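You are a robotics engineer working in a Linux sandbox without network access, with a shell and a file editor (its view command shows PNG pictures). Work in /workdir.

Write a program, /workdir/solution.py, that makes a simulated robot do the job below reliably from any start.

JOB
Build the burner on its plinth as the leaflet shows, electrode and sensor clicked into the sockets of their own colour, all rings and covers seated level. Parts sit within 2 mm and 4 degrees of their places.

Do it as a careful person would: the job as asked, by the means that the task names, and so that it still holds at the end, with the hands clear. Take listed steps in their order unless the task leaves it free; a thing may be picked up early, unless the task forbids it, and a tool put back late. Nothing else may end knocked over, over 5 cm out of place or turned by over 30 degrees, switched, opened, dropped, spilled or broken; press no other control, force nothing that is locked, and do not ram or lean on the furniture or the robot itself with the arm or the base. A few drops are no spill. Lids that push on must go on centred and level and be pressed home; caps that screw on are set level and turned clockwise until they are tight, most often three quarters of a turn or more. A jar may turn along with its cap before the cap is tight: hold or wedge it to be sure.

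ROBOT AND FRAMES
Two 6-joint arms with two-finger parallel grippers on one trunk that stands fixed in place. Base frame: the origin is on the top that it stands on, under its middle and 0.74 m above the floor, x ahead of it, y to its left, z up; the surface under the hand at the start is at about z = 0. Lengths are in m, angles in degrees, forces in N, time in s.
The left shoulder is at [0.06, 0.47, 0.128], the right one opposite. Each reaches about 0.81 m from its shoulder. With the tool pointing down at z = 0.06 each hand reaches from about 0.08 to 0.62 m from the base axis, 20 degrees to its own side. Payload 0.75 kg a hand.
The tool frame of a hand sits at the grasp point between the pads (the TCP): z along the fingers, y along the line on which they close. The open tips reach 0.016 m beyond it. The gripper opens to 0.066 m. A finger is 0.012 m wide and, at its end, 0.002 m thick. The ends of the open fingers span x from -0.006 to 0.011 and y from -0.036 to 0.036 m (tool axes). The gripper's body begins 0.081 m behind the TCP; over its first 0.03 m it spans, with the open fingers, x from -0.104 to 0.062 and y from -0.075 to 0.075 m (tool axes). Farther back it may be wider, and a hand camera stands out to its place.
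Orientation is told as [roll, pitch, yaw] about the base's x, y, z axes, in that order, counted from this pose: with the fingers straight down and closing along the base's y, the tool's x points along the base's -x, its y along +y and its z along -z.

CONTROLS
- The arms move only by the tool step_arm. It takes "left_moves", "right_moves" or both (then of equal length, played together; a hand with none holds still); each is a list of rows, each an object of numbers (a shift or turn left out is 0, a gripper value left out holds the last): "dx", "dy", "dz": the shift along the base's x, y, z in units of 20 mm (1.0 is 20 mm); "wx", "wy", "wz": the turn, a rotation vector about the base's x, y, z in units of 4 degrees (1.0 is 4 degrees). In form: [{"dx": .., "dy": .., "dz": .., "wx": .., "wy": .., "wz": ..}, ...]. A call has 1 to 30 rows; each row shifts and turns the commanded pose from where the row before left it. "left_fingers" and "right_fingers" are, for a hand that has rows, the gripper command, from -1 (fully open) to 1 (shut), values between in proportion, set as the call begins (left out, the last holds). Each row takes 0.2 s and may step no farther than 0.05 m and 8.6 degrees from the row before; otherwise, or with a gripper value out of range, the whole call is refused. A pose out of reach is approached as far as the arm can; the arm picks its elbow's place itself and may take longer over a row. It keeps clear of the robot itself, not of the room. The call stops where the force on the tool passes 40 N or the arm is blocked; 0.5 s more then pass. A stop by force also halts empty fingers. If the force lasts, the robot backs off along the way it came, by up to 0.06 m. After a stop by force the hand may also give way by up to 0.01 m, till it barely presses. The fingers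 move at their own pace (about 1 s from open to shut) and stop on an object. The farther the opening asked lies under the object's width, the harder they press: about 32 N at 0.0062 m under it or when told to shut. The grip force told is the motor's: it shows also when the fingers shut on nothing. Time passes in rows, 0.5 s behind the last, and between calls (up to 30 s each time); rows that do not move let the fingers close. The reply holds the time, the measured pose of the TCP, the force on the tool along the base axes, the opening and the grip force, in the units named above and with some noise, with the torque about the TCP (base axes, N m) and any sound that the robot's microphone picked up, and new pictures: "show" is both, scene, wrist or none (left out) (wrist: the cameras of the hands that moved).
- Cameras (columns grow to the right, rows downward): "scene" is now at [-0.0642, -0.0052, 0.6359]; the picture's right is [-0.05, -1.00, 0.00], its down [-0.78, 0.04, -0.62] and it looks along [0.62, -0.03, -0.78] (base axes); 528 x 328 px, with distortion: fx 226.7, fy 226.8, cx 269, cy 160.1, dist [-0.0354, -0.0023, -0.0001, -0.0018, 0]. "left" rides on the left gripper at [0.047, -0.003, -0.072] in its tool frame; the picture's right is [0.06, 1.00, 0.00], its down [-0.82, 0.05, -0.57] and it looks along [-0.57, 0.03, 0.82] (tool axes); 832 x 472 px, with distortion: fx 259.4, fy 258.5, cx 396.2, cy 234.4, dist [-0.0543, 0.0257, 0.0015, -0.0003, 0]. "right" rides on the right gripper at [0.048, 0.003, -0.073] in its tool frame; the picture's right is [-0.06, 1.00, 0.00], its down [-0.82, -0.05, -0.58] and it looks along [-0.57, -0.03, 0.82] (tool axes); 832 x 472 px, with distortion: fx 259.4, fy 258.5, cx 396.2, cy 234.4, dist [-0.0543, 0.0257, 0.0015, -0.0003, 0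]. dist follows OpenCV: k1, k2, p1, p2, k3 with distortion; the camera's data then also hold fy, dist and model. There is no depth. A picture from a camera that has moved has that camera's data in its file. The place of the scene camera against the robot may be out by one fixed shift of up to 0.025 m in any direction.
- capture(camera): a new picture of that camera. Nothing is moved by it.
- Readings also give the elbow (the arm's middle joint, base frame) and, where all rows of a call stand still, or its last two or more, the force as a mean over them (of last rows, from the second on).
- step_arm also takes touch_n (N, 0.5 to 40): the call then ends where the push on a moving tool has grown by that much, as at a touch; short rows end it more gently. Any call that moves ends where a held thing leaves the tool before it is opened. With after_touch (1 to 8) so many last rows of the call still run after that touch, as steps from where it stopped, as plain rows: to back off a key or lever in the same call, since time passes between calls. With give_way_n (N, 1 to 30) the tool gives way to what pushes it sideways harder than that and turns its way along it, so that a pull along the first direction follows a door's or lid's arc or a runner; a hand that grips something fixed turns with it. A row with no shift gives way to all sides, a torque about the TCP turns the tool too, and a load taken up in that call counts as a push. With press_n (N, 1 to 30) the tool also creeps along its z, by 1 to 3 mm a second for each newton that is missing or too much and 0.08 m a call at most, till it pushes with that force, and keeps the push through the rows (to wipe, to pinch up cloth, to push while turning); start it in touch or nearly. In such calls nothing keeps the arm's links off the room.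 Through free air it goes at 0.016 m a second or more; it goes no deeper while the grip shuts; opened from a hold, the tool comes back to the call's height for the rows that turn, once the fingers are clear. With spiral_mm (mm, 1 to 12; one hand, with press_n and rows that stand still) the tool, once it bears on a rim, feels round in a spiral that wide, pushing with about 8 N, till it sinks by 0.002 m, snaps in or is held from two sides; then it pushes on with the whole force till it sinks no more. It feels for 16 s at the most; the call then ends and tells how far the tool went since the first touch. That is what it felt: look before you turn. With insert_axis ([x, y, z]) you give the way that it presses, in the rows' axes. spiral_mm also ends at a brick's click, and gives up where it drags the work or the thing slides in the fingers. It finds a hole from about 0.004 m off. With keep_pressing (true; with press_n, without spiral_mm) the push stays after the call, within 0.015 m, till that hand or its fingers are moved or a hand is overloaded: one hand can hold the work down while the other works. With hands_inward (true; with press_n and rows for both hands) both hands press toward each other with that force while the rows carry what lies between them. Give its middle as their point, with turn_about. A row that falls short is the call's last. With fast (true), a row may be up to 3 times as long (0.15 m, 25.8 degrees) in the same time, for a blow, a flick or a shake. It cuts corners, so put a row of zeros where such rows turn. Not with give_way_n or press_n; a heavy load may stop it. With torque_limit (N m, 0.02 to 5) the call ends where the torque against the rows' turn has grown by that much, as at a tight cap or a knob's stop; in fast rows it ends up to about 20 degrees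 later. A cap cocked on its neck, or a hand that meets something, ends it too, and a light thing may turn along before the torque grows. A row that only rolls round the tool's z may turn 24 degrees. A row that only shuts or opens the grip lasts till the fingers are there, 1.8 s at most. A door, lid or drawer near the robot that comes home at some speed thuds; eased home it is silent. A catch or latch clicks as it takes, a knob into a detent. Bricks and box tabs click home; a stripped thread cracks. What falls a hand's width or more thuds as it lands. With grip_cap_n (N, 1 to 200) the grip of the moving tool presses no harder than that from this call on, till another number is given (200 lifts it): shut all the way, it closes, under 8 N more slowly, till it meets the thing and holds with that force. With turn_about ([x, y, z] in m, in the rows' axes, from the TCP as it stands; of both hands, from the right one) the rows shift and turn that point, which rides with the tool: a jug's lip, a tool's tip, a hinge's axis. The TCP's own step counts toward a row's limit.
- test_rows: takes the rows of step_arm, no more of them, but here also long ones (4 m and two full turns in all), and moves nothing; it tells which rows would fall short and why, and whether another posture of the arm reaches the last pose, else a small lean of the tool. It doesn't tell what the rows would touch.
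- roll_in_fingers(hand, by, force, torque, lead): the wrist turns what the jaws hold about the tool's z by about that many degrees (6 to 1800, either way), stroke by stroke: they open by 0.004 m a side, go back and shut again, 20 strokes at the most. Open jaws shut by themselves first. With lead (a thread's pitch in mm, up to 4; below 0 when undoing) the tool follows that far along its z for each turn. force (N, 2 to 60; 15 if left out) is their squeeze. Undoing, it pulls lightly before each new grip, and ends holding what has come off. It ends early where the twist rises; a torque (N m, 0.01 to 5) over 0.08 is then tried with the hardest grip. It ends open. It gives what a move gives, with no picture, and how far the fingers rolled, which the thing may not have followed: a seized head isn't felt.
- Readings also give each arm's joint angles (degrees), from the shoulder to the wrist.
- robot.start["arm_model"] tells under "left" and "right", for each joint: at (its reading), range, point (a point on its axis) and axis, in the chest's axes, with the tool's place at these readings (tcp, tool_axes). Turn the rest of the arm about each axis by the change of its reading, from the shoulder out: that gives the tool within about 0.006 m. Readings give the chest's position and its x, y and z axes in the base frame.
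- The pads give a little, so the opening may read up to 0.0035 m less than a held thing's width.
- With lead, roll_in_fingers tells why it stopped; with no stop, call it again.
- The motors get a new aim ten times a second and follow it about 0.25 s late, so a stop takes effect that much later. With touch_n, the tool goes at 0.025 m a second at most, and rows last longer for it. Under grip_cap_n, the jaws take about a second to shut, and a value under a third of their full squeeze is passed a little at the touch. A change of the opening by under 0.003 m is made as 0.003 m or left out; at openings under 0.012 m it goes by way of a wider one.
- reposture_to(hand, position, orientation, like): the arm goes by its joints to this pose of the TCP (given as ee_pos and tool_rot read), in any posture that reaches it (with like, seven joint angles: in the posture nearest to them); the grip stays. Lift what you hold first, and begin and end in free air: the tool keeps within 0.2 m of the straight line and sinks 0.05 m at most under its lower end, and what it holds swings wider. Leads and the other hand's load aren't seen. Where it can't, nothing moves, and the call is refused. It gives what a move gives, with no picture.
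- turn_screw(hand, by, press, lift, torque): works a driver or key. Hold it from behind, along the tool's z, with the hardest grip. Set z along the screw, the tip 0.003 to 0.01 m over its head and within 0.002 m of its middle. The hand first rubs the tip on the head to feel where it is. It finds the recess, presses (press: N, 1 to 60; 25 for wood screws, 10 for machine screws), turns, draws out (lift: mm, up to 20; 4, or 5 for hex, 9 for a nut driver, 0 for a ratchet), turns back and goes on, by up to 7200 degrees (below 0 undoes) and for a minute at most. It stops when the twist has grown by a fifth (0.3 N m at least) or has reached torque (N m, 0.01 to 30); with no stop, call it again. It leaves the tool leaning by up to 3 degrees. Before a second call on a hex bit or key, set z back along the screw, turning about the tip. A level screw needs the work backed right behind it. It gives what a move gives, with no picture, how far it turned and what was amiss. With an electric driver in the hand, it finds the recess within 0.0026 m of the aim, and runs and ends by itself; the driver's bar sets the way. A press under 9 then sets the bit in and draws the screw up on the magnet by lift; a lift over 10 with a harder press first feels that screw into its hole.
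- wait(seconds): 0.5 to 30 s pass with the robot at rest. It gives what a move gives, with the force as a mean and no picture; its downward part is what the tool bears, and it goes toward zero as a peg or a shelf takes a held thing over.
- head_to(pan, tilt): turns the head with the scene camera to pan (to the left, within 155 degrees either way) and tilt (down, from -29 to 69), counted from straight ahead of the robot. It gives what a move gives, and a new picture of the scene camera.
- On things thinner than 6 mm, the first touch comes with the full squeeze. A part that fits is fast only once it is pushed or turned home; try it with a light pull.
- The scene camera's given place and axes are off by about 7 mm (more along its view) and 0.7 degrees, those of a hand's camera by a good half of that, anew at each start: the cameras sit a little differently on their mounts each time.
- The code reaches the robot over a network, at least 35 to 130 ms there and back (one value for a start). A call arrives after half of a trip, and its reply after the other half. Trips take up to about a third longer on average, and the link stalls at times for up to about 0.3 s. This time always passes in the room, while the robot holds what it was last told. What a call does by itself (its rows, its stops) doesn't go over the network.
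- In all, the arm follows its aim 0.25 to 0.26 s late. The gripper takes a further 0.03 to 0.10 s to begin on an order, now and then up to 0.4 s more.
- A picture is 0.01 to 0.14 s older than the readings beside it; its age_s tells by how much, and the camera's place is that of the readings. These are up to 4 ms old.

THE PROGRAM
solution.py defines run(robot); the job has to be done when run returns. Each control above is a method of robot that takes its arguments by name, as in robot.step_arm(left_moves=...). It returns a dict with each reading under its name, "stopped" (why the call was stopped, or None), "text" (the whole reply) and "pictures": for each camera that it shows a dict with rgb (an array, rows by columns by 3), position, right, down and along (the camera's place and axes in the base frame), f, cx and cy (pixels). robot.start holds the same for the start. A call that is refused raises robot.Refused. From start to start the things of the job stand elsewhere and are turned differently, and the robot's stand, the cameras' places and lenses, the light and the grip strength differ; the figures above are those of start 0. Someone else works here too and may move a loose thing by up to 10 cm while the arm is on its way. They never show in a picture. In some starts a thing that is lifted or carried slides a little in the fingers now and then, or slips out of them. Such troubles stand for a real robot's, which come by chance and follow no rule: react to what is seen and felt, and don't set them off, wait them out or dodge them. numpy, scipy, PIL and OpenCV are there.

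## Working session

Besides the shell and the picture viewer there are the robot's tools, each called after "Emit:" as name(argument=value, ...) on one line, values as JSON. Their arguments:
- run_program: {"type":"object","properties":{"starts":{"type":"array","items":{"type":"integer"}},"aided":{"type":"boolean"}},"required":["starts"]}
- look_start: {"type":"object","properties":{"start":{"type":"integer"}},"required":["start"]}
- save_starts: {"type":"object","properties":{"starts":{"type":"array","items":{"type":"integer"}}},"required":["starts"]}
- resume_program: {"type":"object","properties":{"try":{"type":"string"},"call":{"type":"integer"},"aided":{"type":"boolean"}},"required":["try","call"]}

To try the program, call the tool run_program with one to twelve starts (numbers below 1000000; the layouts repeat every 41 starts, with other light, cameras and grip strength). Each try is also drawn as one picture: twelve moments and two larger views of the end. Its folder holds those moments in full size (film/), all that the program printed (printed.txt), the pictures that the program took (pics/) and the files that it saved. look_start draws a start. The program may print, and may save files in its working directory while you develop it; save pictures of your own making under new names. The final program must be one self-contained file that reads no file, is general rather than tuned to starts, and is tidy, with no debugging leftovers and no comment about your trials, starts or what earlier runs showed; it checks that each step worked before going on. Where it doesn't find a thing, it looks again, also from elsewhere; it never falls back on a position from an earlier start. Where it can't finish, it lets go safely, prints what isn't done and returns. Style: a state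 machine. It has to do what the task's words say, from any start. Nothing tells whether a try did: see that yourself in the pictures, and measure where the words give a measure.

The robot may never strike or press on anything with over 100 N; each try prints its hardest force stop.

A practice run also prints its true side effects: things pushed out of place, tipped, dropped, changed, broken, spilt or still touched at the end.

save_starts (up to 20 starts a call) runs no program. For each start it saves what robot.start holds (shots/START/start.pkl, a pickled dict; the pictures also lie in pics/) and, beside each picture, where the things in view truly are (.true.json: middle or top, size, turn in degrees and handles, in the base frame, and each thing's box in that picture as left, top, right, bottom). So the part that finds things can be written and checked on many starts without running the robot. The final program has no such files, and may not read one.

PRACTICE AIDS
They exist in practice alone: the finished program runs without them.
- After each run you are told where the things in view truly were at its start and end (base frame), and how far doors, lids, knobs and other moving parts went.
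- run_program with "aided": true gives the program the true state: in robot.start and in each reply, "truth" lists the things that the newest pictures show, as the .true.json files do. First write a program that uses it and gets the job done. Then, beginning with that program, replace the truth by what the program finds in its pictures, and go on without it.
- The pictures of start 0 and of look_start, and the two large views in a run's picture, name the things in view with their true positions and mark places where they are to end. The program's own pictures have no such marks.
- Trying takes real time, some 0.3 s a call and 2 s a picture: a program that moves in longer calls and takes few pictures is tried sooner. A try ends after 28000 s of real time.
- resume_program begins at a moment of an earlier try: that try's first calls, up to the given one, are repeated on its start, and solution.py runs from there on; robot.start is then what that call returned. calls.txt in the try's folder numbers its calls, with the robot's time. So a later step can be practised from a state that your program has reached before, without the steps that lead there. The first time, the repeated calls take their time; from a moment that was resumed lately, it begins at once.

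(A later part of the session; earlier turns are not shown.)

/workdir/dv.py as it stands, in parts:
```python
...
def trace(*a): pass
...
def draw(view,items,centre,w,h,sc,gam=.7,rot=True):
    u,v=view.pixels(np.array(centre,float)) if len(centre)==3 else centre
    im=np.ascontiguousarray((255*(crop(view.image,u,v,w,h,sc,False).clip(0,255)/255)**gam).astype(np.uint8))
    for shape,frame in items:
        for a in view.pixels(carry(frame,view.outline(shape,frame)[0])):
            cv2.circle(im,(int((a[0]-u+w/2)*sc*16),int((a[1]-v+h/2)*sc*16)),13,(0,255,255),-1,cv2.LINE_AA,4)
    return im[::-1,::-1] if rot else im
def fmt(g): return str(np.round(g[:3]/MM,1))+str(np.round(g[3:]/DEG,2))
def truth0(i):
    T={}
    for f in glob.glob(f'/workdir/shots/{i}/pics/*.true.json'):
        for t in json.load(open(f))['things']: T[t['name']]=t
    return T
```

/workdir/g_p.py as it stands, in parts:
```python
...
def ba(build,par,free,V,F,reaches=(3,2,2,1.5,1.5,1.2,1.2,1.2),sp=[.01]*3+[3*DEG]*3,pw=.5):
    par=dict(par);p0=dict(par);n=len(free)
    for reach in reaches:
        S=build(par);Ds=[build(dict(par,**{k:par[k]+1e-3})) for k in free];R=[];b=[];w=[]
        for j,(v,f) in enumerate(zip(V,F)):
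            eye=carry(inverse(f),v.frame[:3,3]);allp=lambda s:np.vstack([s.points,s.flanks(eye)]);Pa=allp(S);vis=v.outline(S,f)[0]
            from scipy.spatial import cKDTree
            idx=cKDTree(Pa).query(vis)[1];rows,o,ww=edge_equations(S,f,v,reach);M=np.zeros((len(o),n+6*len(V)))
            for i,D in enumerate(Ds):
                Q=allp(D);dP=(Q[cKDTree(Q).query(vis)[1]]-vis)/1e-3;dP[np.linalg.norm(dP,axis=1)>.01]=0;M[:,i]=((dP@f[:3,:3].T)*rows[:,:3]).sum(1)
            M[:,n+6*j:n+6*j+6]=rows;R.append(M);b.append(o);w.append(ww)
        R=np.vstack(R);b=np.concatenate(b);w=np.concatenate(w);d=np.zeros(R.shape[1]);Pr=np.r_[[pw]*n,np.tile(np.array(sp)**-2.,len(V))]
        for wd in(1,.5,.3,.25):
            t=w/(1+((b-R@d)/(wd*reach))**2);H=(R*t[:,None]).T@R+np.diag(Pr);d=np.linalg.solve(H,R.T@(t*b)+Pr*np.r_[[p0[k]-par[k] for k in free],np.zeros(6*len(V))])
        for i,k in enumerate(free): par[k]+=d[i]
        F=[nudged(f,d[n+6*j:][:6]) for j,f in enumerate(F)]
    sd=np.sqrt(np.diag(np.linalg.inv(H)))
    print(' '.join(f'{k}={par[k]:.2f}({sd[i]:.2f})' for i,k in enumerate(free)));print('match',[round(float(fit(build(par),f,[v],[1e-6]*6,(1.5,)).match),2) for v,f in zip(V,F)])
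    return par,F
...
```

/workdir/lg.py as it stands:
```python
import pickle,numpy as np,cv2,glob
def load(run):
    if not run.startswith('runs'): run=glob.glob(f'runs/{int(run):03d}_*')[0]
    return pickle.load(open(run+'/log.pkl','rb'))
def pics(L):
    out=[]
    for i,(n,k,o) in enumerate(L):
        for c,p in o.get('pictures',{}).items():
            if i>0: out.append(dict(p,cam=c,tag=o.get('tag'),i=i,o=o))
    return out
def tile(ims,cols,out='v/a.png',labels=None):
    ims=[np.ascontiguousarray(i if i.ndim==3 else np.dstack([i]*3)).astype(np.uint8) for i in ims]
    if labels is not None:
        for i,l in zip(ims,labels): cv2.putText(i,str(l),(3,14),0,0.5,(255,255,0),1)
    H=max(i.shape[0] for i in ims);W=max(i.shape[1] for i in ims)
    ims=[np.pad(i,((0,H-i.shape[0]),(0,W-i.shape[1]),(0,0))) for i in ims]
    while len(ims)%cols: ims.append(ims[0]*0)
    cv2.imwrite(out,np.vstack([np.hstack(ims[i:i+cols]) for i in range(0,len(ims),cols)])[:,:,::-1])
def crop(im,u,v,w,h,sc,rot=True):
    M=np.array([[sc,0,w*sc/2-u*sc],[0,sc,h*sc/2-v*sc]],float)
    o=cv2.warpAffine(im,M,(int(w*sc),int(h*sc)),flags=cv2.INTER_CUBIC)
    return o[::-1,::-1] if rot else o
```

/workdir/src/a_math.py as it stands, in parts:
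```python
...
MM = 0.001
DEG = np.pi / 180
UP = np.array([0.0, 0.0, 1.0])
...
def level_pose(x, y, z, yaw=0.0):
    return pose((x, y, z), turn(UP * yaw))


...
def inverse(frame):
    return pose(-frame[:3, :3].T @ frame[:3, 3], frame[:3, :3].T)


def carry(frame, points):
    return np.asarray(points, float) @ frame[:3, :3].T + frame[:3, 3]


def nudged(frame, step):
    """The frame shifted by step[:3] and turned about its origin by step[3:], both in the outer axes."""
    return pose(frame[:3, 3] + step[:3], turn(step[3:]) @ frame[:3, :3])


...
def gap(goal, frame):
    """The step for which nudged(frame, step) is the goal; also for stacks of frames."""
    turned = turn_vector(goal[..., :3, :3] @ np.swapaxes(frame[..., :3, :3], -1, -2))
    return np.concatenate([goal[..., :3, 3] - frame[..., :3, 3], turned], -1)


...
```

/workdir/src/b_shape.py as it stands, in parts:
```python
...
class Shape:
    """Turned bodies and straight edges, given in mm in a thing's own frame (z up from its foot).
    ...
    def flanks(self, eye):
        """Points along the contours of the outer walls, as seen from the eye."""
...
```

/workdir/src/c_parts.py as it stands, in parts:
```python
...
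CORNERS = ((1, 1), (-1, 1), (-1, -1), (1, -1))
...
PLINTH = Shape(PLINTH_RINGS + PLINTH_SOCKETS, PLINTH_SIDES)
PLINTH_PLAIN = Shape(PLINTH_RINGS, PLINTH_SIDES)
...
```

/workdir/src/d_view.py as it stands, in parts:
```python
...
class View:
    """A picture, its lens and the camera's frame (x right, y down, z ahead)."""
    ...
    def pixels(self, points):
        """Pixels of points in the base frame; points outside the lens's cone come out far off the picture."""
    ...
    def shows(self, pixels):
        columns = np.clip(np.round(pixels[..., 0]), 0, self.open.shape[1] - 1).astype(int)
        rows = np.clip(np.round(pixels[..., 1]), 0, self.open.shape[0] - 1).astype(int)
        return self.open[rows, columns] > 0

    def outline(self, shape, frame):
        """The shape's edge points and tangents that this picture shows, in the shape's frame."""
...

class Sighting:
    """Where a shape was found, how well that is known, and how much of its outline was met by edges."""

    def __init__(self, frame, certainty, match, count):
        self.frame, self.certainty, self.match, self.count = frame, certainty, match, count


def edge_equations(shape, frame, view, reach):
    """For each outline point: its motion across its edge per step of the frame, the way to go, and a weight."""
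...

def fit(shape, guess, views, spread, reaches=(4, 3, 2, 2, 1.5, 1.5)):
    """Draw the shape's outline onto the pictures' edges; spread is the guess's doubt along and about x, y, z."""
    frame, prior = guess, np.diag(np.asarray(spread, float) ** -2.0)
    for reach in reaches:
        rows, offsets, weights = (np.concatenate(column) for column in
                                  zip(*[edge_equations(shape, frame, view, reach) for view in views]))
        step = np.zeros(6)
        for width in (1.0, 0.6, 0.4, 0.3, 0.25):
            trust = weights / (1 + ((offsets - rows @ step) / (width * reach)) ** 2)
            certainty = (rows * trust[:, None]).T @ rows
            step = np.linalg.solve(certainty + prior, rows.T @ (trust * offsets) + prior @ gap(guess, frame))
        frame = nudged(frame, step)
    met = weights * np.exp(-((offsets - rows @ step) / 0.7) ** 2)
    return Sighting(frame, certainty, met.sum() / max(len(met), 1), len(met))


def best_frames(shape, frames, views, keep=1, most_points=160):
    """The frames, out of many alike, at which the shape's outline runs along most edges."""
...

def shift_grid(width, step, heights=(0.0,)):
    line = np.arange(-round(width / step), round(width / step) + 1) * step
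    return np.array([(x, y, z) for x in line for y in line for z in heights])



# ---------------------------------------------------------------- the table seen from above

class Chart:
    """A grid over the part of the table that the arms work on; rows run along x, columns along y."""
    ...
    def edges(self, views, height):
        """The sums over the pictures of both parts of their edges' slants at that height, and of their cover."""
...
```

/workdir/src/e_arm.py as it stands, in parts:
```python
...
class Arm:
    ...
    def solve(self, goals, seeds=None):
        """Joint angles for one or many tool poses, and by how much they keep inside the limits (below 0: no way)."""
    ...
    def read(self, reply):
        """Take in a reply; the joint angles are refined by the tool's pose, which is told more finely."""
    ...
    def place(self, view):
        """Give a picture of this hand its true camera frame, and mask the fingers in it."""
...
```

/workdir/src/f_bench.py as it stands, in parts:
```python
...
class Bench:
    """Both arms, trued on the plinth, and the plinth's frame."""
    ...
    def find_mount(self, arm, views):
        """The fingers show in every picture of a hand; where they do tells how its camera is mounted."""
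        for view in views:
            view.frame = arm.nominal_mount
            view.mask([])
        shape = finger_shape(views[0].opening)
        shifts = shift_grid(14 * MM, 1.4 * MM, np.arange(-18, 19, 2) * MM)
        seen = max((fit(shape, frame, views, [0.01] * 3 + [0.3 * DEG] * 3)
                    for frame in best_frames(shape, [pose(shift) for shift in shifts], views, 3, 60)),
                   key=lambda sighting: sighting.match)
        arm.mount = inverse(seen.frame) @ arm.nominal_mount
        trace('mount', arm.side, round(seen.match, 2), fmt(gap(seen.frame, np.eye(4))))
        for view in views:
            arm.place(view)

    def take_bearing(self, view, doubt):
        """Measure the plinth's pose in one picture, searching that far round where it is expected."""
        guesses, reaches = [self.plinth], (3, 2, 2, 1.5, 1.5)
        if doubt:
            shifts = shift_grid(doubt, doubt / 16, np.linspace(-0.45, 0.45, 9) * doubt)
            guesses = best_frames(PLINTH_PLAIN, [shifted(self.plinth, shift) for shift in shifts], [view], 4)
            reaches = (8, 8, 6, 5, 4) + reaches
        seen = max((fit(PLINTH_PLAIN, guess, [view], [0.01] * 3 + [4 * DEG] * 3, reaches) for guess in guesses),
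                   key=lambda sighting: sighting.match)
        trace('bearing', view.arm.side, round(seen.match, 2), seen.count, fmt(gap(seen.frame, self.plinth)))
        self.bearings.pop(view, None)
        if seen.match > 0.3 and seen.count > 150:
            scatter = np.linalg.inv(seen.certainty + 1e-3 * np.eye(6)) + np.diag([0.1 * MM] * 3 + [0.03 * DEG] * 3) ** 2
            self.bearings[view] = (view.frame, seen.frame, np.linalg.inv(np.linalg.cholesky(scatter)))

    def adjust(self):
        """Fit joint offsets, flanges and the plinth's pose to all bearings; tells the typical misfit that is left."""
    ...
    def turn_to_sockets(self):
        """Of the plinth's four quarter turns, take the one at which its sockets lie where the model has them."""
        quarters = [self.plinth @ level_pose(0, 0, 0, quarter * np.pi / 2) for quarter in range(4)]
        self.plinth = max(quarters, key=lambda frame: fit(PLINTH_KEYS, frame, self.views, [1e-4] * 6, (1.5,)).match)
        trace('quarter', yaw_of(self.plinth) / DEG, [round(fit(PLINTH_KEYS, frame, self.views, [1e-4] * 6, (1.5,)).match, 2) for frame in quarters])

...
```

```bash
cd /workdir && cat >> dv.py <<'E'
class Fake:
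    def __init__(s,L): s.start=L[0][2]
def views_of(L,arms):
    V=[]
    for i,(n,k,o) in enumerate(L):
        if n=='step_arm' and o.get('pictures'):
            for c,p in o['pictures'].items():
                a=[a for a in arms if a.side==c][0];a.read(o);v=View(p);v.arm,v.joints,v.opening,v.call=a,a.joints,a.opening,i;a.place(v);V.append(v)
    return V
def ld(run,start): return pickle.load(open(f'/workdir/runs/{int(run):03d}_start{start}/log.pkl','rb'))
E
cat > t2.py <<'E'
from dv import *
L=ld(14,0);b=Bench(Fake(L));V=views_of(L,b.arms)
b.find_mount(b.arms[0],V[:6]);b.plinth=level_pose(.349,-.022,0,89*DEG)
ims=[]
for v in (V[0],V[3]):
    b.take_bearing(v,.06);ims.append(draw(v,[],(416,210),500,400,1.6));ims.append(draw(v,[(PLINTH_PLAIN,b.bearings[v][1])],(416,210),500,400,1.6))
tile(ims,2)
E
python3 t2.py
```

```text
(no output)
```

View /workdir/v/a.png

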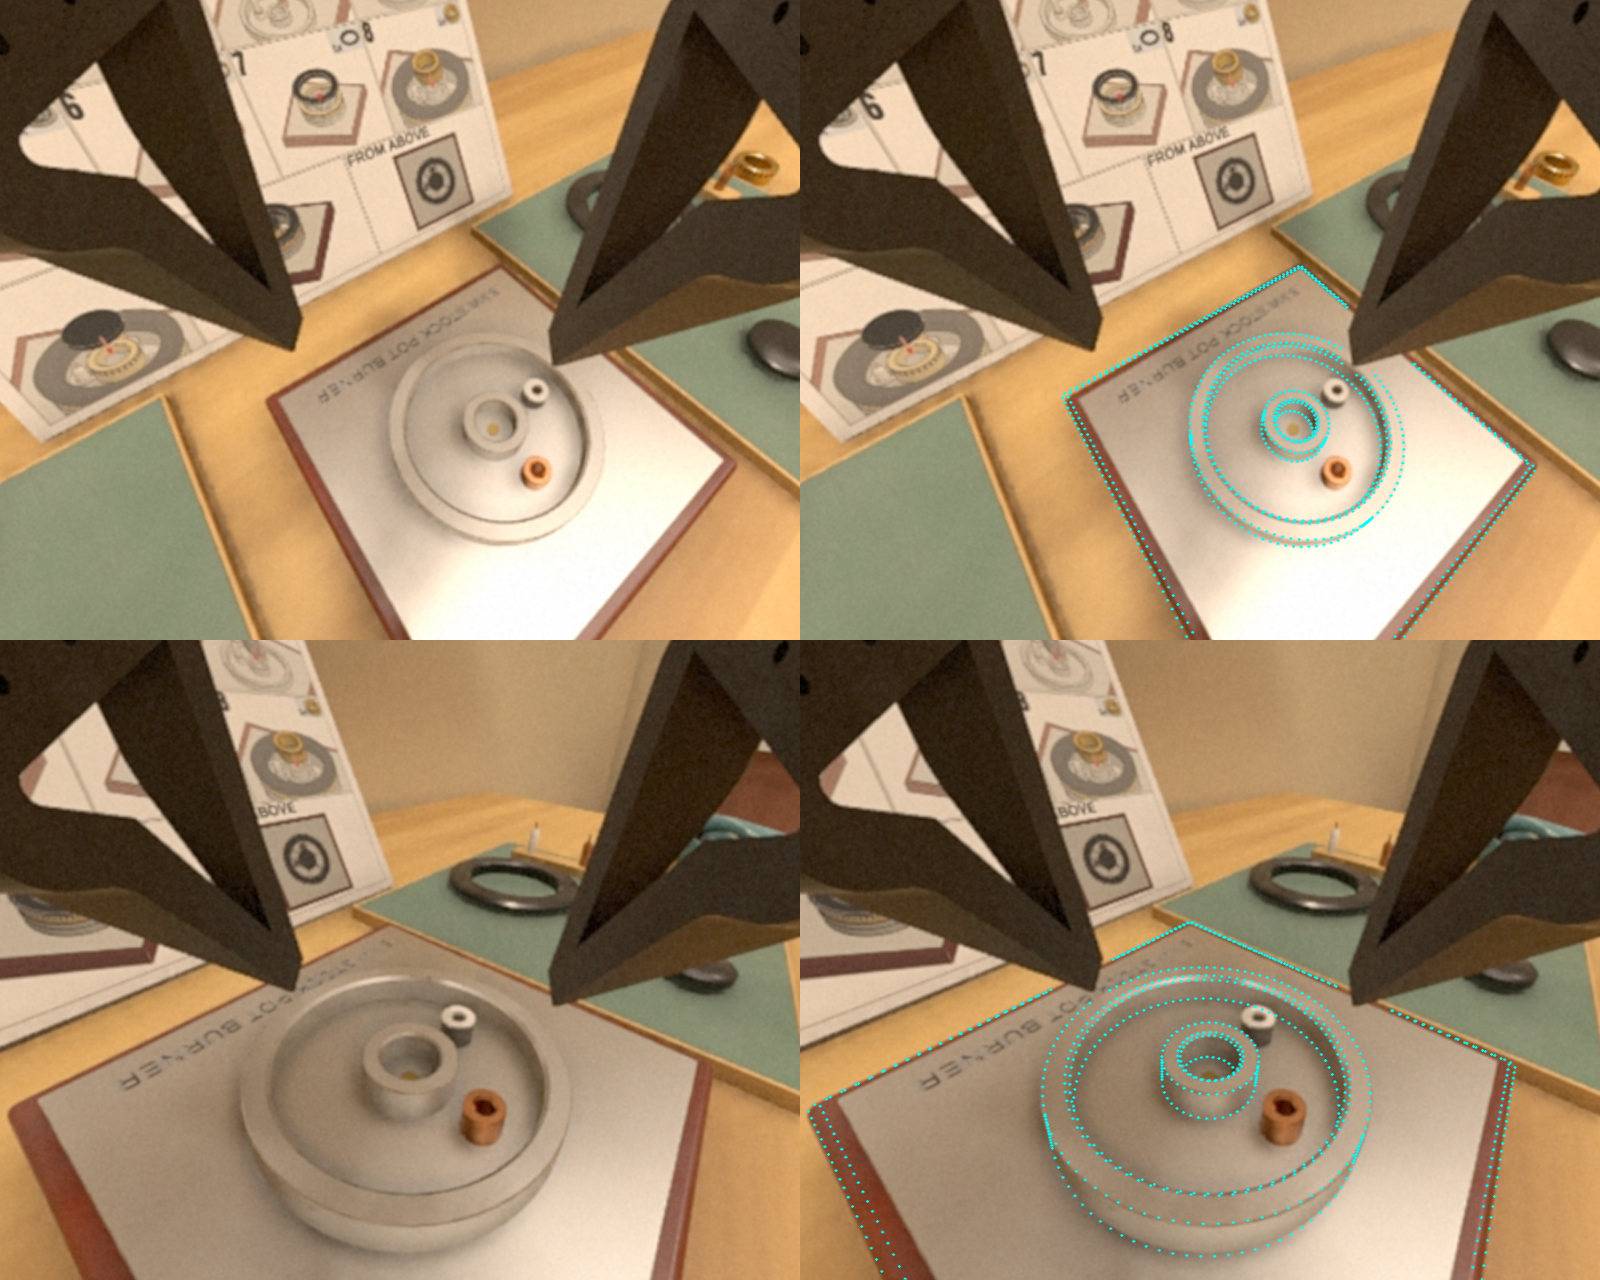

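```bash
cd /workdir && python3 - <<'E'
p='/workdir/src/d_view.py';s=open(p).read()
a=s.index('def shift_grid');b=s.index('\n\n# ---------------------------------------------------------------- the table seen')
s=s[:a]+'''def best_fit(shape, frames, views, spread, keep=3, reaches=CLOSE):
    return max((fit(shape, frame, views, spread, reaches) for frame in best_frames(shape, frames, views, keep)),
               key=lambda sighting: sighting.match)


def grid(width, step, third=0.0, third_step=1.0):
    """Vectors on a grid that reaches out by width in x and y, and by third in z."""
    lines = [np.arange(-round(w / s), round(w / s) + 1) * s for w, s in ((width, step), (width, step), (third, third_step))]
    return np.array(list(itertools.product(*lines)))


def around(frame, shifts=((0, 0, 0),), turns=((0, 0, 0),), height=0.0):
    """The frame, turned in each way about its point at that height, and shifted in each way."""
    axes = Rotation.from_rotvec(np.array(turns, float)).as_matrix() @ frame[:3, :3]
    frames = np.tile(np.eye(4), (len(axes), len(shifts), 1, 1))
    frames[..., :3, :3] = axes[:, None]
    frames[..., :3, 3] = (carry(frame, UP * height) - axes[:, :, 2] * height)[:, None] + shifts
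    return frames.reshape(-1, 4, 4)
'''+s[b:]
s=s.replace('reaches=(4, 3, 2, 2, 1.5, 1.5)):','reaches=CLOSE):').replace('''class Sighting:''','''# How far (px) the rounds of a fit look for edges.
WIDE, CLOSE, FINE = (8, 7, 6, 5, 4, 3, 2, 1.5), (4, 3, 2, 2, 1.5, 1.5), (2, 1.5, 1.5)


class Sighting:''')
open(p,'w').write(s)
p='/workdir/src/f_bench.py';s=open(p).read()
a=s.index('        shifts = shift_grid(14');b=s.index('        arm.mount = inverse(seen')
s=s[:a]+'''        seen = best_fit(shape, around(np.eye(4), grid(14 * MM, 1.4 * MM, 18 * MM, 2 * MM)), views, [0.01] * 3 + [0.3 * DEG] * 3)
'''+s[b:]
a=s.index('        guesses, reaches = [self');b=s.index("        trace('bearing'")
s=s[:a]+'''        frame, spread = self.plinth, [0.01] * 3 + [4 * DEG] * 3
        if doubt:
            shifts = grid(doubt, doubt / 16, 0.45 * doubt, 0.11 * doubt)
            frame = best_fit(PLINTH_PLAIN, around(frame, shifts), [view], spread, 4, WIDE).frame
        for _ in range(2):
            jolts = around(frame, grid(0, 1, 3 * MM, 1.5 * MM), grid(3 * DEG, 0.75 * DEG, 1.5 * DEG, 0.75 * DEG), 45 * MM)
            seen = best_fit(PLINTH_PLAIN, jolts, [view], spread, 3)
            frame = seen.frame
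'''+s[b:]
open(p,'w').write(s)
E
cat > t2.py <<'E'
import dv
from dv import *
for st in map(int,sys.argv[1:]):
    L=ld(14,st);b=Bench(Fake(L));V=views_of(L,b.arms);T=truth0(st)['burner plinth'];b.plinth=level_pose(T['centre'][0]+.02,T['centre'][1]-.015,0,T['yaw']*DEG+.02)
    out=[];dv.trace=lambda *a:out.append(a);t=time.time()
    for arm in b.arms:
        own=[v for v in V if v.arm is arm][:6]
        if not own: continue
        for vs,doubt in((own[:2],.06),(own[2:],.025)):
            b.views+=vs;b.find_mount(arm,[v for v in b.views if v.arm is arm])
            for v in vs: b.take_bearing(v,doubt)
            b.adjust()
        for v in own: b.take_bearing(v,0)
        r=b.adjust()
    print(st,round(time.time()-t),[round(float(a[2]),2) for a in out if a[0]=='bearing'],round(r/MM,2));print(*out[-1][:5],T['centre'],T['yaw'])
    if len(sys.argv)<4: print(*out[-1][5:])
    if st not in(2,26,30): b.turn_to_sockets();print(out[-1]);pickle.dump(([(a.offsets,a.flange,a.mount) for a in b.arms],b.plinth),open(f'cal/{st}.pkl','wb'))
E
mkdir -p cal; export OMP_NUM_THREADS=1; (python3 t2.py 0 2 > o1.txt; python3 t2.py 6 14 16 >> o1.txt) & python3 t2.py 17 18 20 23 34 > o2.txt; wait; cat o1.txt o2.txt | sed 's/np.float64//g'
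```

```text
0 15 [0.46, 0.59, 0.58, 0.48, 0.61, 0.5, 0.46, 0.59, 0.58, 0.48, 0.61, 0.5, 0.58, 0.61, 0.6, 0.59, 0.6, 0.6, 0.58, 0.61, 0.6, 0.59, 0.6, 0.6] 0.4
adjust [ 0.34 -0.03] 89.17 [-0.94  1.16 -1.07 -1.83  3.89 -2.09] [-0.   0.1 -3. ][ 0.38 -0.21  0.02] [-0.75 -0.25 -0.27  4.09 -0.91 -0.18] [-0.1 -0.1 -1.6][-0.26 -0.12 -0.  ] [0.336, -0.032, 0.023] 89.0

      [ 1.  -1.3 -0.2][-1.95 -0.15  0.21] 
      [-0.   0.   0.8][ 0.38 -0.14 -0.09] 
      [-0.1  0.1  0. ][-0.02  0.07 -0.17] 
      [-0.4  0.1 -1.7][ 0.38 -0.05 -0.35] 
      [ 0.   0.5 -0.1][ 0.08 -0.32  0.02] 
      [ 0.1 -1.7 -0.7][-0.58 -0.41  0.42] 
      [0.1 0.  0.2][0.3  0.05 0.03] 
      [-0.1  0.1  0.5][0.09 0.13 0.17] 
      [-0.2  0.  -0.2][ 0.03  0.36 -0.06] 
      [-0.1 -0.   0. ][-0.03  0.09  0.08] 
      [-0.  -0.  -0.2][0.18 0.07 0.02] 
      [-0.   0.   0.1][0.13 0.1  0.12]
('quarter', (89.16795155097144), [(0.51), (0.3), (0.05), (0.26)])
2 6 [0.57, 0.66, 0.61, 0.53, 0.66, 0.54, 0.57, 0.66, 0.61, 0.53, 0.65, 0.54] 0.2
adjust [ 0.37 -0.03] -89.8 [-0.01 -0.07  0.18  0.66  0.09 -2.97] [ 0.5  0.1 -0.5][ 0.24 -0.21  0.03] [0. 0. 0. 0. 0. 0.] [0. 0. 0.][0. 0. 0.] [0.372, -0.025, 0.023] -89.0

      [-0.2  0.  -0.1][-0.03 -0.04 -0.06] 
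      [0.2 0.1 0.4][ 0.08  0.02 -0.07] 
      [-0.1 -0.   0. ][0.03 0.02 0.07] 
      [ 0. -0. -0.][-0.15  0.02 -0.17] 
      [ 0.   0.  -0.2][ 0.26 -0.29  0.12] 
      [ 0.3 -1.1 -0.2][-0.97 -0.3   0.71]
6 17 [0.54, 0.59, 0.39, 0.48, 0.65, 0.52, 0.54, 0.59, 0.5, 0.48, 0.65, 0.52, 0.45, 0.53, 0.54, 0.47, 0.37, 0.46, 0.45, 0.53, 0.55, 0.47, 0.37, 0.46] 0.46
adjust [ 0.32 -0.06] -92.52 [-1.71 -0.31 -0.33  4.13 -2.63 -0.04] [0.3 0.8 0.7][ 0.43 -0.16  0.  ] [-2.76 -0.74  0.54  3.81 -1.24 -1.53] [ 0.6 -0.4 -1.6][-0.31 -0.87 -0.02] [0.303, -0.061, 0.023] -91.0
('quarter', (-92.52169568680087), [(0.49), (0.27), (0.05), (0.28)])
14 16 [0.53, 0.58, 0.53, 0.52, 0.5, 0.51, 0.53, 0.58, 0.53, 0.52, 0.5, 0.51, 0.58, 0.61, 0.57, 0.49, 0.42, 0.58, 0.58, 0.61, 0.57, 0.49, 0.57, 0.58] 0.33
adjust [ 0.3  -0.12] -90.0 [-0.41 -0.32  0.35  1.45 -1.6  -0.43] [-0.3  0.3 -0.1][ 0.05 -0.07  0.01] [ 0.56  0.17 -0.07 -2.4  -0.6   4.05] [ 0.2  0.2 -1.5][-0.03 -0.29  0.03] [0.3, -0.12, 0.023] -90.0
('quarter', (-90.00202060971314), [(0.58), (0.34), (0.06), (0.31)])
16 16 [0.42, 0.49, 0.47, 0.44, 0.57, 0.47, 0.49, 0.49, 0.51, 0.44, 0.57, 0.48, 0.53, 0.52, 0.53, 0.44, 0.37, 0.53, 0.53, 0.52, 0.53, 0.44, 0.5, 0.53] 0.4
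adjust [ 0.3  -0.02] -89.65 [-1.2  -0.54  0.28  2.21 -0.05 -1.47] [ 0.1  0.3 -1.1][ 0.34 -0.18  0.02] [ 0.39  0.13 -0.14 -0.99 -1.46  3.95] [ 0.3  0.3 -2. ][ 0.02 -0.2   0.03] [0.3, -0.02, 0.023] -90.0
('quarter', (-89.64603942152908), [(0.54), (0.32), (0.06), (0.28)])
17 16 [0.45, 0.61, 0.51, 0.64, 0.52, 0.46, 0.55, 0.61, 0.51, 0.64, 0.52, 0.46, 0.6, 0.64, 0.63, 0.57, 0.61, 0.52, 0.6, 0.61, 0.63, 0.57, 0.61, 0.52] 0.54
adjust [ 0.25 -0.03] -172.61 [-0.17 -0.07 -0.41  0.1  -1.86  2.93] [0.  0.1 0.8][ 0.13 -0.21 -0.03] [ 1.04  0.22 -0.48 -1.9  -3.41 -0.84] [-0.1  0.1 -1.6][-0.13  0.02 -0.01] [0.239, -0.027, 0.023] -173.0
('quarter', (-172.6144117561382), [(0.49), (0.28), (0.05), (0.26)])
18 14 [0.43, 0.54, 0.44, 0.46, 0.56, 0.49, 0.49, 0.54, 0.52, 0.46, 0.56, 0.49, 0.58, 0.64, 0.61, 0.49, 0.58, 0.59, 0.58, 0.63, 0.61, 0.49, 0.58, 0.59] 0.38
adjust [ 0.3  -0.02] -90.38 [ 0.3   0.28 -0.63 -0.33 -0.39 -1.15] [ 0.3  0.2 -1.3][ 0.23 -0.17  0.01] [-1.    0.03  0.11  1.3   0.44  0.53] [ 0.2  0.4 -1.6][ 0.08 -0.14  0.01] [0.3, -0.02, 0.023] -90.0
('quarter', (-90.37840598381595), [(0.56), (0.33), (0.05), (0.29)])
20 15 [0.54, 0.62, 0.47, 0.45, 0.62, 0.51, 0.55, 0.62, 0.47, 0.45, 0.62, 0.51, 0.5, 0.48, 0.44, 0.43, 0.37, 0.4, 0.43, 0.48, 0.54, 0.43, 0.49, 0.4] 0.56
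adjust [ 0.37 -0.02] 6.38 [-0.25 -0.11  0.01 -0.13  1.67 -1.74] [ 0.4  0.  -0.8][ 0.42 -0.42  0.02] [-0.54 -0.41  0.13  1.5   0.98  1.22] [ 0.6 -0.1 -1.4][-0.15 -0.35  0.02] [0.373, -0.021, 0.023] 7.0
('quarter', (6.38127207022172), [(0.48), (0.28), (0.05), (0.26)])
23 15 [0.55, 0.65, 0.54, 0.52, 0.53, 0.5, 0.55, 0.65, 0.53, 0.52, 0.53, 0.5, 0.61, 0.66, 0.63, 0.67, 0.58, 0.61, 0.61, 0.66, 0.63, 0.67, 0.58, 0.61] 0.3
adjust [ 0.3  -0.12] -91.67 [-1.04 -0.44  0.25  1.85  2.14 -1.33] [-0.   0.7  0.5][ 0.39 -0.13  0.02] [-2.13 -0.47  0.78  4.4   0.94 -1.54] [ 0.   0.4 -1.2][-0.03 -0.22 -0.02] [0.3, -0.119, 0.023] -92.0
('quarter', (-91.66913623966923), [(0.57), (0.31), (0.06), (0.33)])
34 15 [0.56, 0.66, 0.6, 0.51, 0.66, 0.53, 0.56, 0.66, 0.6, 0.51, 0.66, 0.53, 0.62, 0.67, 0.65, 0.54, 0.61, 0.64, 0.62, 0.67, 0.65, 0.54, 0.61, 0.64] 0.22
adjust [ 0.3  -0.02] -89.09 [-1.49 -0.28  0.26  1.9   1.87  0.94] [ 0.2  0.2 -1.1][ 0.26 -0.25 -0.01] [ 0.92  0.45 -0.55 -1.17 -1.06 -1.08] [ 0.3  0.1 -1.3][-0.02 -0.21 -0.01] [0.3, -0.02, 0.023] -90.0
('quarter', (-89.08603661110119), [(0.58), (0.34), (0.05), (0.3)])
```

```bash
cd /workdir && cat >> dv.py <<'E'
def bench(run,st):
    L=ld(run,st);b=Bench(Fake(L));c,b.plinth=pickle.load(open(f'/workdir/cal/{st}.pkl','rb'))
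    for a,x in zip(b.arms,c): a.offsets,a.flange,a.mount=x
    return b,views_of(L,b.arms),L
E
cat > t3.py <<'E'
from dv import *
b,V,L=bench(14,34);ims=[]
for i in(0,3,5,9,12,14):
    v=V[i];P=[carry(b.plinth,np.array([a*.098,c*.098,.028])) for a,c in CORNERS];P=[p for p in P if v.shows(v.pixels(p))];P.sort(key=lambda p:np.linalg.norm(p-v.frame[:3,3]))
    for p in P[:2]: ims.append(draw(v,[(PLINTH,b.plinth)],p,80,80,5))
tile(ims,4)
E
python3 t3.py
```

```text
(no output)
```

View /workdir/v/a.png

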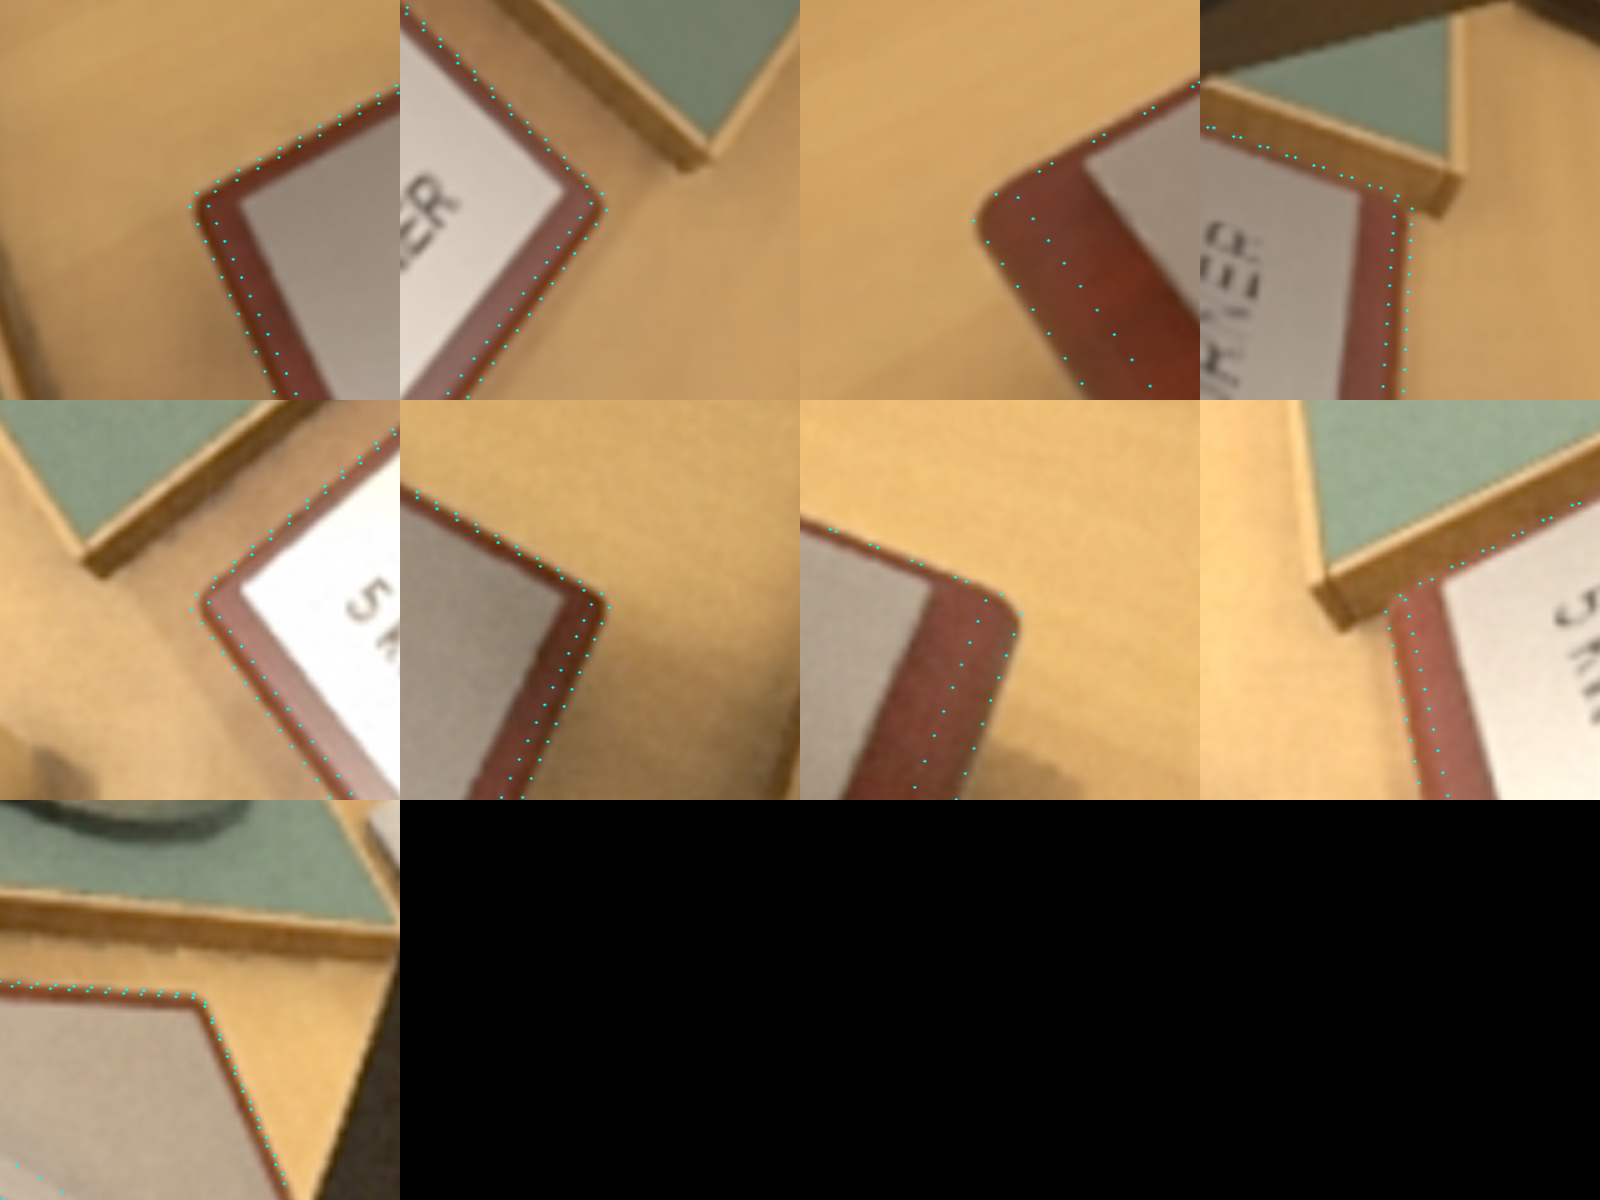

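```bash
cd /workdir && cat > ba.py <<'E'
from dv import *
from scipy.spatial import cKDTree
def ba(build,par,free,V,F,reaches=(3,2,2,1.5,1.5,1.2,1.2),sp=[.01]*3+[3*DEG]*3,pw=.5):
    par=dict(par);p0=dict(par);n=len(free)
    for reach in reaches:
        S=build(par);Ds=[build(dict(par,**{k:par[k]+1e-3})) for k in free];R=[];b=[];w=[]
        for j,(v,f) in enumerate(zip(V,F)):
            eye=carry(inverse(f),v.frame[:3,3]);allp=lambda s:np.vstack([s.points,s.flanks(eye)]);vis=v.outline(S,f)[0]
            rows,o,ww=edge_equations(S,f,v,reach);M=np.zeros((len(o),n+6*len(V)))
            for i,D in enumerate(Ds):
                Q=allp(D);dP=(Q[cKDTree(Q).query(vis)[1]]-vis)/1e-3;dP[np.linalg.norm(dP,axis=1)>.01]=0;M[:,i]=((dP@f[:3,:3].T)*rows[:,:3]).sum(1)
            M[:,n+6*j:n+6*j+6]=rows;R.append(M);b.append(o);w.append(ww)
        R=np.vstack(R);b=np.concatenate(b);w=np.concatenate(w);d=np.zeros(R.shape[1]);Pr=np.r_[[pw]*n,np.tile(np.array(sp)**-2.,len(V))]
        for wd in(1,.5,.3,.25):
            t=w/(1+((b-R@d)/(wd*reach))**2);H=(R*t[:,None]).T@R+np.diag(Pr);d=np.linalg.solve(H,R.T@(t*b)+Pr*np.r_[[p0[k]-par[k] for k in free],np.zeros(6*len(V))])
        for i,k in enumerate(free): par[k]+=d[i]
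        F=[nudged(f,d[n+6*j:][:6]) for j,f in enumerate(F)]
    sd=np.sqrt(np.diag(np.linalg.inv(H)))
    print(' '.join(f'{k}={par[k]:.2f}({sd[i]:.2f})' for i,k in enumerate(free)));print('match',[round(float(fit(build(par),f,[v],[1e-6]*6,(1.5,)).match),2) for v,f in zip(V,F)])
    return par,F
def lathe(spec,xy=lambda p:(0,0)):
    return lambda p:(xy(p),[tuple(p[a] if a in p else float(a) for a in c.split(',')) for c in spec.split()])
def show(S,V,F,wmm,hz=.01,cols=3,size=(530,350)):
    ims=[]
    for v,f in zip(V,F):
        c=carry(f,[0,0,hz]);d=(c-v.frame[:3,3])@v.frame[:3,2];sc=size[0]/(wmm*MM*259/d);ims.append(draw(v,[(S,f)],c,size[0]/sc,size[1]/sc,sc))
    tile(ims,cols)
E
cat > t3.py <<'E'
from ba import *
def build(p): return Shape([lathe('R,zp R,45 Ri,45 Ri2,zc Ri2,zf')(p),lathe('r,zf r,zh ri,zh ri2,zc2 ri2,zf')(p)]+[lathe('s,zf s,zs si,zs 0,42.3',f)(p) for f in(lambda p:(-p['e'],0),lambda p:(0,p['e']))],
      [((h*a,h*b,z),(h*-b,h*a,z)) for h,z in((p['a'],p['za']),) for a,b in CORNERS])
for st in(34,23,14):
    b,V,L=bench(14,st);V=V[:6]+V[9:15]
    par=dict(R=58.85,zp=30,Ri=51.8,Ri2=50.4,zc=43.35,zf=32,r=18.2,zh=44.75,ri=12.45,ri2=11.4,zc2=43.9,s=7.5,zs=42.4,si=2.7,e=32.75,a=93,za=30.5)
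    par,F=ba(build,par,['a','za'],V,[b.plinth]*len(V),(6,5,4,3),sp=[.0005]*3+[.3*DEG]*3)
    par,F=ba(build,par,[k for k in par if k!='R'],V,F)
    print(*[fmt(gap(f,b.plinth)) for f in F],sep='\n')
show(build(par),[V[i] for i in(0,2,3,7,9,10)],[F[i] for i in(0,2,3,7,9,10)],250,.04)
E
python3 t3.py
```

```text
a=91.87(0.05) za=31.61(0.10)
match [0.65, 0.66, 0.56, 0.48, 0.7, 0.62, 0.7, 0.63, 0.66, 0.63, 0.64, 0.51]
zp=31.72(0.23) Ri=51.34(0.03) Ri2=49.91(0.03) zc=43.57(0.09) zf=32.18(0.11) r=17.87(0.04) zh=44.98(0.10) ri=12.29(0.04) ri2=12.29(0.04) zc2=44.99(0.13) s=7.43(0.03) zs=42.58(0.10) si=2.80(0.06) e=32.45(0.04) a=91.50(0.07) za=31.01(0.12)
match [0.66, 0.7, 0.62, 0.6, 0.74, 0.68, 0.7, 0.68, 0.66, 0.66, 0.68, 0.66]
[-0.3  0.3  1.2][-0.11 -0.39  0.05]
[-0.2  0.   1.2][ 0.04 -0.36 -0.13]
[-0.8 -0.5  1. ][-0.04 -0.13 -0.16]
[0.  0.9 0.9][ 0.11 -0.25  0.08]
[0.3 0.1 1.1][-0.07 -0.01 -0.02]
[0.1 0.7 1.4][-0.11 -0.18 -0.21]
[ 0.2 -0.5  0.8][ 0.   -0.25 -0.06]
[-0.3  0.2  1.3][-0.02 -0.21  0.07]
[-0.1  0.1  1.3][-0.03 -0.22 -0.03]
[-0.5 -0.9  1.1][-0.09 -0.04 -0.11]
[ 0.3 -0.3  1. ][0.19 0.25 0.05]
[-0.4 -0.3  1.1][ 0.09 -0.06  0.04]
a=92.27(0.04) za=30.97(0.07)
match [0.65, 0.71, 0.52, 0.68, 0.65, 0.58, 0.7, 0.66, 0.65, 0.66, 0.6, 0.69]
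zp=30.14(0.20) Ri=51.77(0.03) Ri2=50.35(0.04) zc=43.43(0.08) zf=31.89(0.10) r=17.86(0.05) zh=44.98(0.10) ri=12.38(0.05) ri2=12.08(0.09) zc2=43.26(0.20) s=7.49(0.03) zs=42.43(0.09) si=2.84(0.06) e=32.67(0.04) a=92.36(0.06) za=30.73(0.10)
match [0.66, 0.7, 0.59, 0.67, 0.66, 0.6, 0.7, 0.63, 0.7, 0.63, 0.63, 0.69]
[ 0.1 -1.  -1. ][-0.43 -0.15 -0.01]
[ 0.2 -0.6 -0.5][-0.31 -0.53  0.02]
[ 0.2 -0.1  0.1][-0.12 -0.05  0.06]
[ 0.1 -0.7 -0.2][-0.02 -0.05 -0.  ]
[-0.2 -0.5 -0.4][-0.12 -0.04  0.08]
[ 1.  -2.1 -1.6][-0.32 -0.51  0.04]
[ 0.1  0.1 -0.3][ 0.04  0.11 -0.06]
[ 0.  -0.   0.1][ 0.11 -0.13 -0.04]
[ 0.  -0.  -0.1][-0.17 -0.15 -0.16]
[-0.   0.   0.4][0.4  0.56 0.04]
[0.4 0.2 0.5][0.17 0.26 0.06]
[-2.  -0.5  1.9][-0.93 -1.   -0.39]
a=92.21(0.04) za=31.15(0.07)
match [0.6, 0.64, 0.52, 0.5, 0.68, 0.64, 0.66, 0.63, 0.62, 0.61, 0.65, 0.48]
zp=29.66(0.24) Ri=51.82(0.03) Ri2=50.39(0.04) zc=43.39(0.09) zf=31.87(0.11) r=17.61(0.04) zh=44.99(0.09) ri=12.39(0.04) ri2=12.35(0.04) zc2=45.01(0.12) s=7.47(0.03) zs=42.41(0.09) si=2.71(0.06) e=32.71(0.04) a=92.44(0.06) za=30.77(0.09)
match [0.63, 0.68, 0.59, 0.57, 0.68, 0.65, 0.7, 0.72, 0.64, 0.63, 0.66, 0.65]
[ 0.4 -0.8 -1.2][-0.46 -0.21 -0.07]
[ 0.3 -0.3 -1.3][-0.23 -0.38 -0.03]
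[ 0.7 -0.1 -0.7][-0.28 -0.34 -0.07]
[ 0.1 -0.3  0.3][-0.25 -0.08  0.11]
[ 0.2 -1.  -0.4][-0.47 -0.21  0.01]
[-0.1 -0.7 -0.3][-0.3  -0.18  0.14]
[ 0.5 -0.  -1. ][ 0.31 -0.3  -0.06]
[ 0.4 -0.  -0.5][-0.09 -0.24 -0.04]
[ 0.   0.  -0.1][-0.1  -0.2  -0.02]
[0.3 0.2 0.1][ 0.11 -0.04 -0.08]
[-0.1  0.1 -0. ][ 0.32  0.22 -0.05]
[ 0.2  0.  -0.2][ 0.13 -0.25  0.02]
```

```bash
cd /workdir && cat > t3.py <<'E'
from ba import *
def build(p): return Shape([lathe('R,zp R,zo Ri,45 Ri2,zc Ri2,zf')(p),lathe('r,zf r,zh ri,zh ri2,zc2 ri2,zf')(p)]+[lathe('s,zf s,zs si,zs 0,42.3',f)(p) for f in(lambda p:(-p['e'],0),lambda p:(0,p['e']))],
      [((h*a,h*b,z),(h*-b,h*a,z)) for h,z in((p['a'],p['za']),) for a,b in CORNERS])
for st in map(int,sys.argv[1:]):
    b,V,L=bench(14,st);V=V[:6]+V[9:15]
    par=dict(R=58.4,zo=45,zp=31,Ri=51.5,Ri2=50.1,zc=43.45,zf=32,r=17.8,zh=45,ri=12.35,ri2=11.3,zc2=43.6,s=7.45,zs=42.45,si=2.8,e=32.55,a=92,za=30.9)
    F=[best_fit(build(par),around(b.plinth,grid(0,1,2*MM,MM),grid(1*DEG,.5*DEG),.045),[v],[.01]*3+[3*DEG]*3).frame for v in V]
    par,F=ba(build,par,[k for k in par if k!='a'],V,F,pw=2)
show(build(par),[V[i] for i in(1,2,3,7,9,10)],[F[i] for i in(1,2,3,7,9,10)],130,.04)
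E
python3 t3.py 0 6 14 16 > o1.txt & python3 t3.py 17 18 20 23 34 > o2.txt; wait; cat o1.txt o2.txt | sed 's/([0-9.]*)//g'
```

```text
R=59.14 zo=44.61 zp=31.68 Ri=51.53 Ri2=50.10 zc=43.46 zf=32.11 r=17.90 zh=44.92 ri=12.34 ri2=12.32 zc2=44.91 s=7.45 zs=42.55 si=2.90 e=32.61 za=30.75
match [0.63, 0.64, 0.6, 0.58, 0.69, 0.65, 0.65, 0.68, 0.64, 0.64, 0.69, 0.59]
R=59.02 zo=44.59 zp=31.45 Ri=51.46 Ri2=50.08 zc=43.42 zf=31.92 r=17.92 zh=44.95 ri=12.29 ri2=12.23 zc2=44.92 s=7.41 zs=42.38 si=2.66 e=32.60 za=30.77
match [0.64, 0.62, 0.57, 0.57, 0.67, 0.67, 0.58, 0.58, 0.56, 0.57, 0.59, 0.55]
R=58.58 zo=44.93 zp=29.94 Ri=51.57 Ri2=50.13 zc=43.42 zf=31.98 r=17.51 zh=44.95 ri=12.33 ri2=12.30 zc2=44.94 s=7.43 zs=42.39 si=2.70 e=32.56 za=30.81
match [0.63, 0.68, 0.59, 0.58, 0.68, 0.65, 0.7, 0.72, 0.64, 0.63, 0.66, 0.65]
R=59.13 zo=44.74 zp=31.56 Ri=51.47 Ri2=50.09 zc=43.41 zf=32.08 r=18.04 zh=44.80 ri=12.31 ri2=12.29 zc2=44.78 s=7.44 zs=42.43 si=2.67 e=32.55 za=30.88
match [0.57, 0.57, 0.54, 0.53, 0.66, 0.61, 0.58, 0.58, 0.59, 0.55, 0.64, 0.55]
R=59.01 zo=45.13 zp=31.31 Ri=51.53 Ri2=50.16 zc=43.32 zf=32.07 r=18.07 zh=44.91 ri=12.34 ri2=12.32 zc2=44.90 s=7.44 zs=42.52 si=2.72 e=32.55 za=30.68
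match [0.64, 0.66, 0.57, 0.7, 0.67, 0.64, 0.65, 0.66, 0.63, 0.72, 0.72, 0.74]
R=59.23 zo=44.56 zp=31.93 Ri=51.53 Ri2=50.13 zc=43.41 zf=32.00 r=17.89 zh=44.94 ri=12.33 ri2=12.31 zc2=44.85 s=7.45 zs=42.47 si=2.74 e=32.59 za=30.83
match [0.57, 0.59, 0.56, 0.54, 0.67, 0.66, 0.65, 0.67, 0.66, 0.64, 0.69, 0.63]
R=58.52 zo=45.00 zp=29.90 Ri=51.50 Ri2=50.06 zc=43.47 zf=32.37 r=17.56 zh=44.97 ri=12.33 ri2=12.55 zc2=42.89 s=7.47 zs=42.44 si=2.82 e=32.69 za=30.83
match [0.66, 0.68, 0.65, 0.59, 0.66, 0.6, 0.59, 0.57, 0.56, 0.56, 0.53, 0.51]
R=58.63 zo=44.91 zp=30.27 Ri=51.57 Ri2=50.15 zc=43.40 zf=31.92 r=17.78 zh=44.95 ri=12.33 ri2=12.10 zc2=43.23 s=7.46 zs=42.41 si=2.82 e=32.55 za=30.76
match [0.66, 0.7, 0.6, 0.67, 0.66, 0.6, 0.7, 0.63, 0.7, 0.63, 0.62, 0.7]
R=58.79 zo=45.09 zp=30.36 Ri=51.63 Ri2=50.21 zc=43.46 zf=31.98 r=17.91 zh=44.92 ri=12.37 ri2=12.36 zc2=44.84 s=7.47 zs=42.47 si=2.83 e=32.62 za=30.87
match [0.66, 0.68, 0.64, 0.59, 0.7, 0.65, 0.72, 0.7, 0.65, 0.7, 0.64, 0.66]
```

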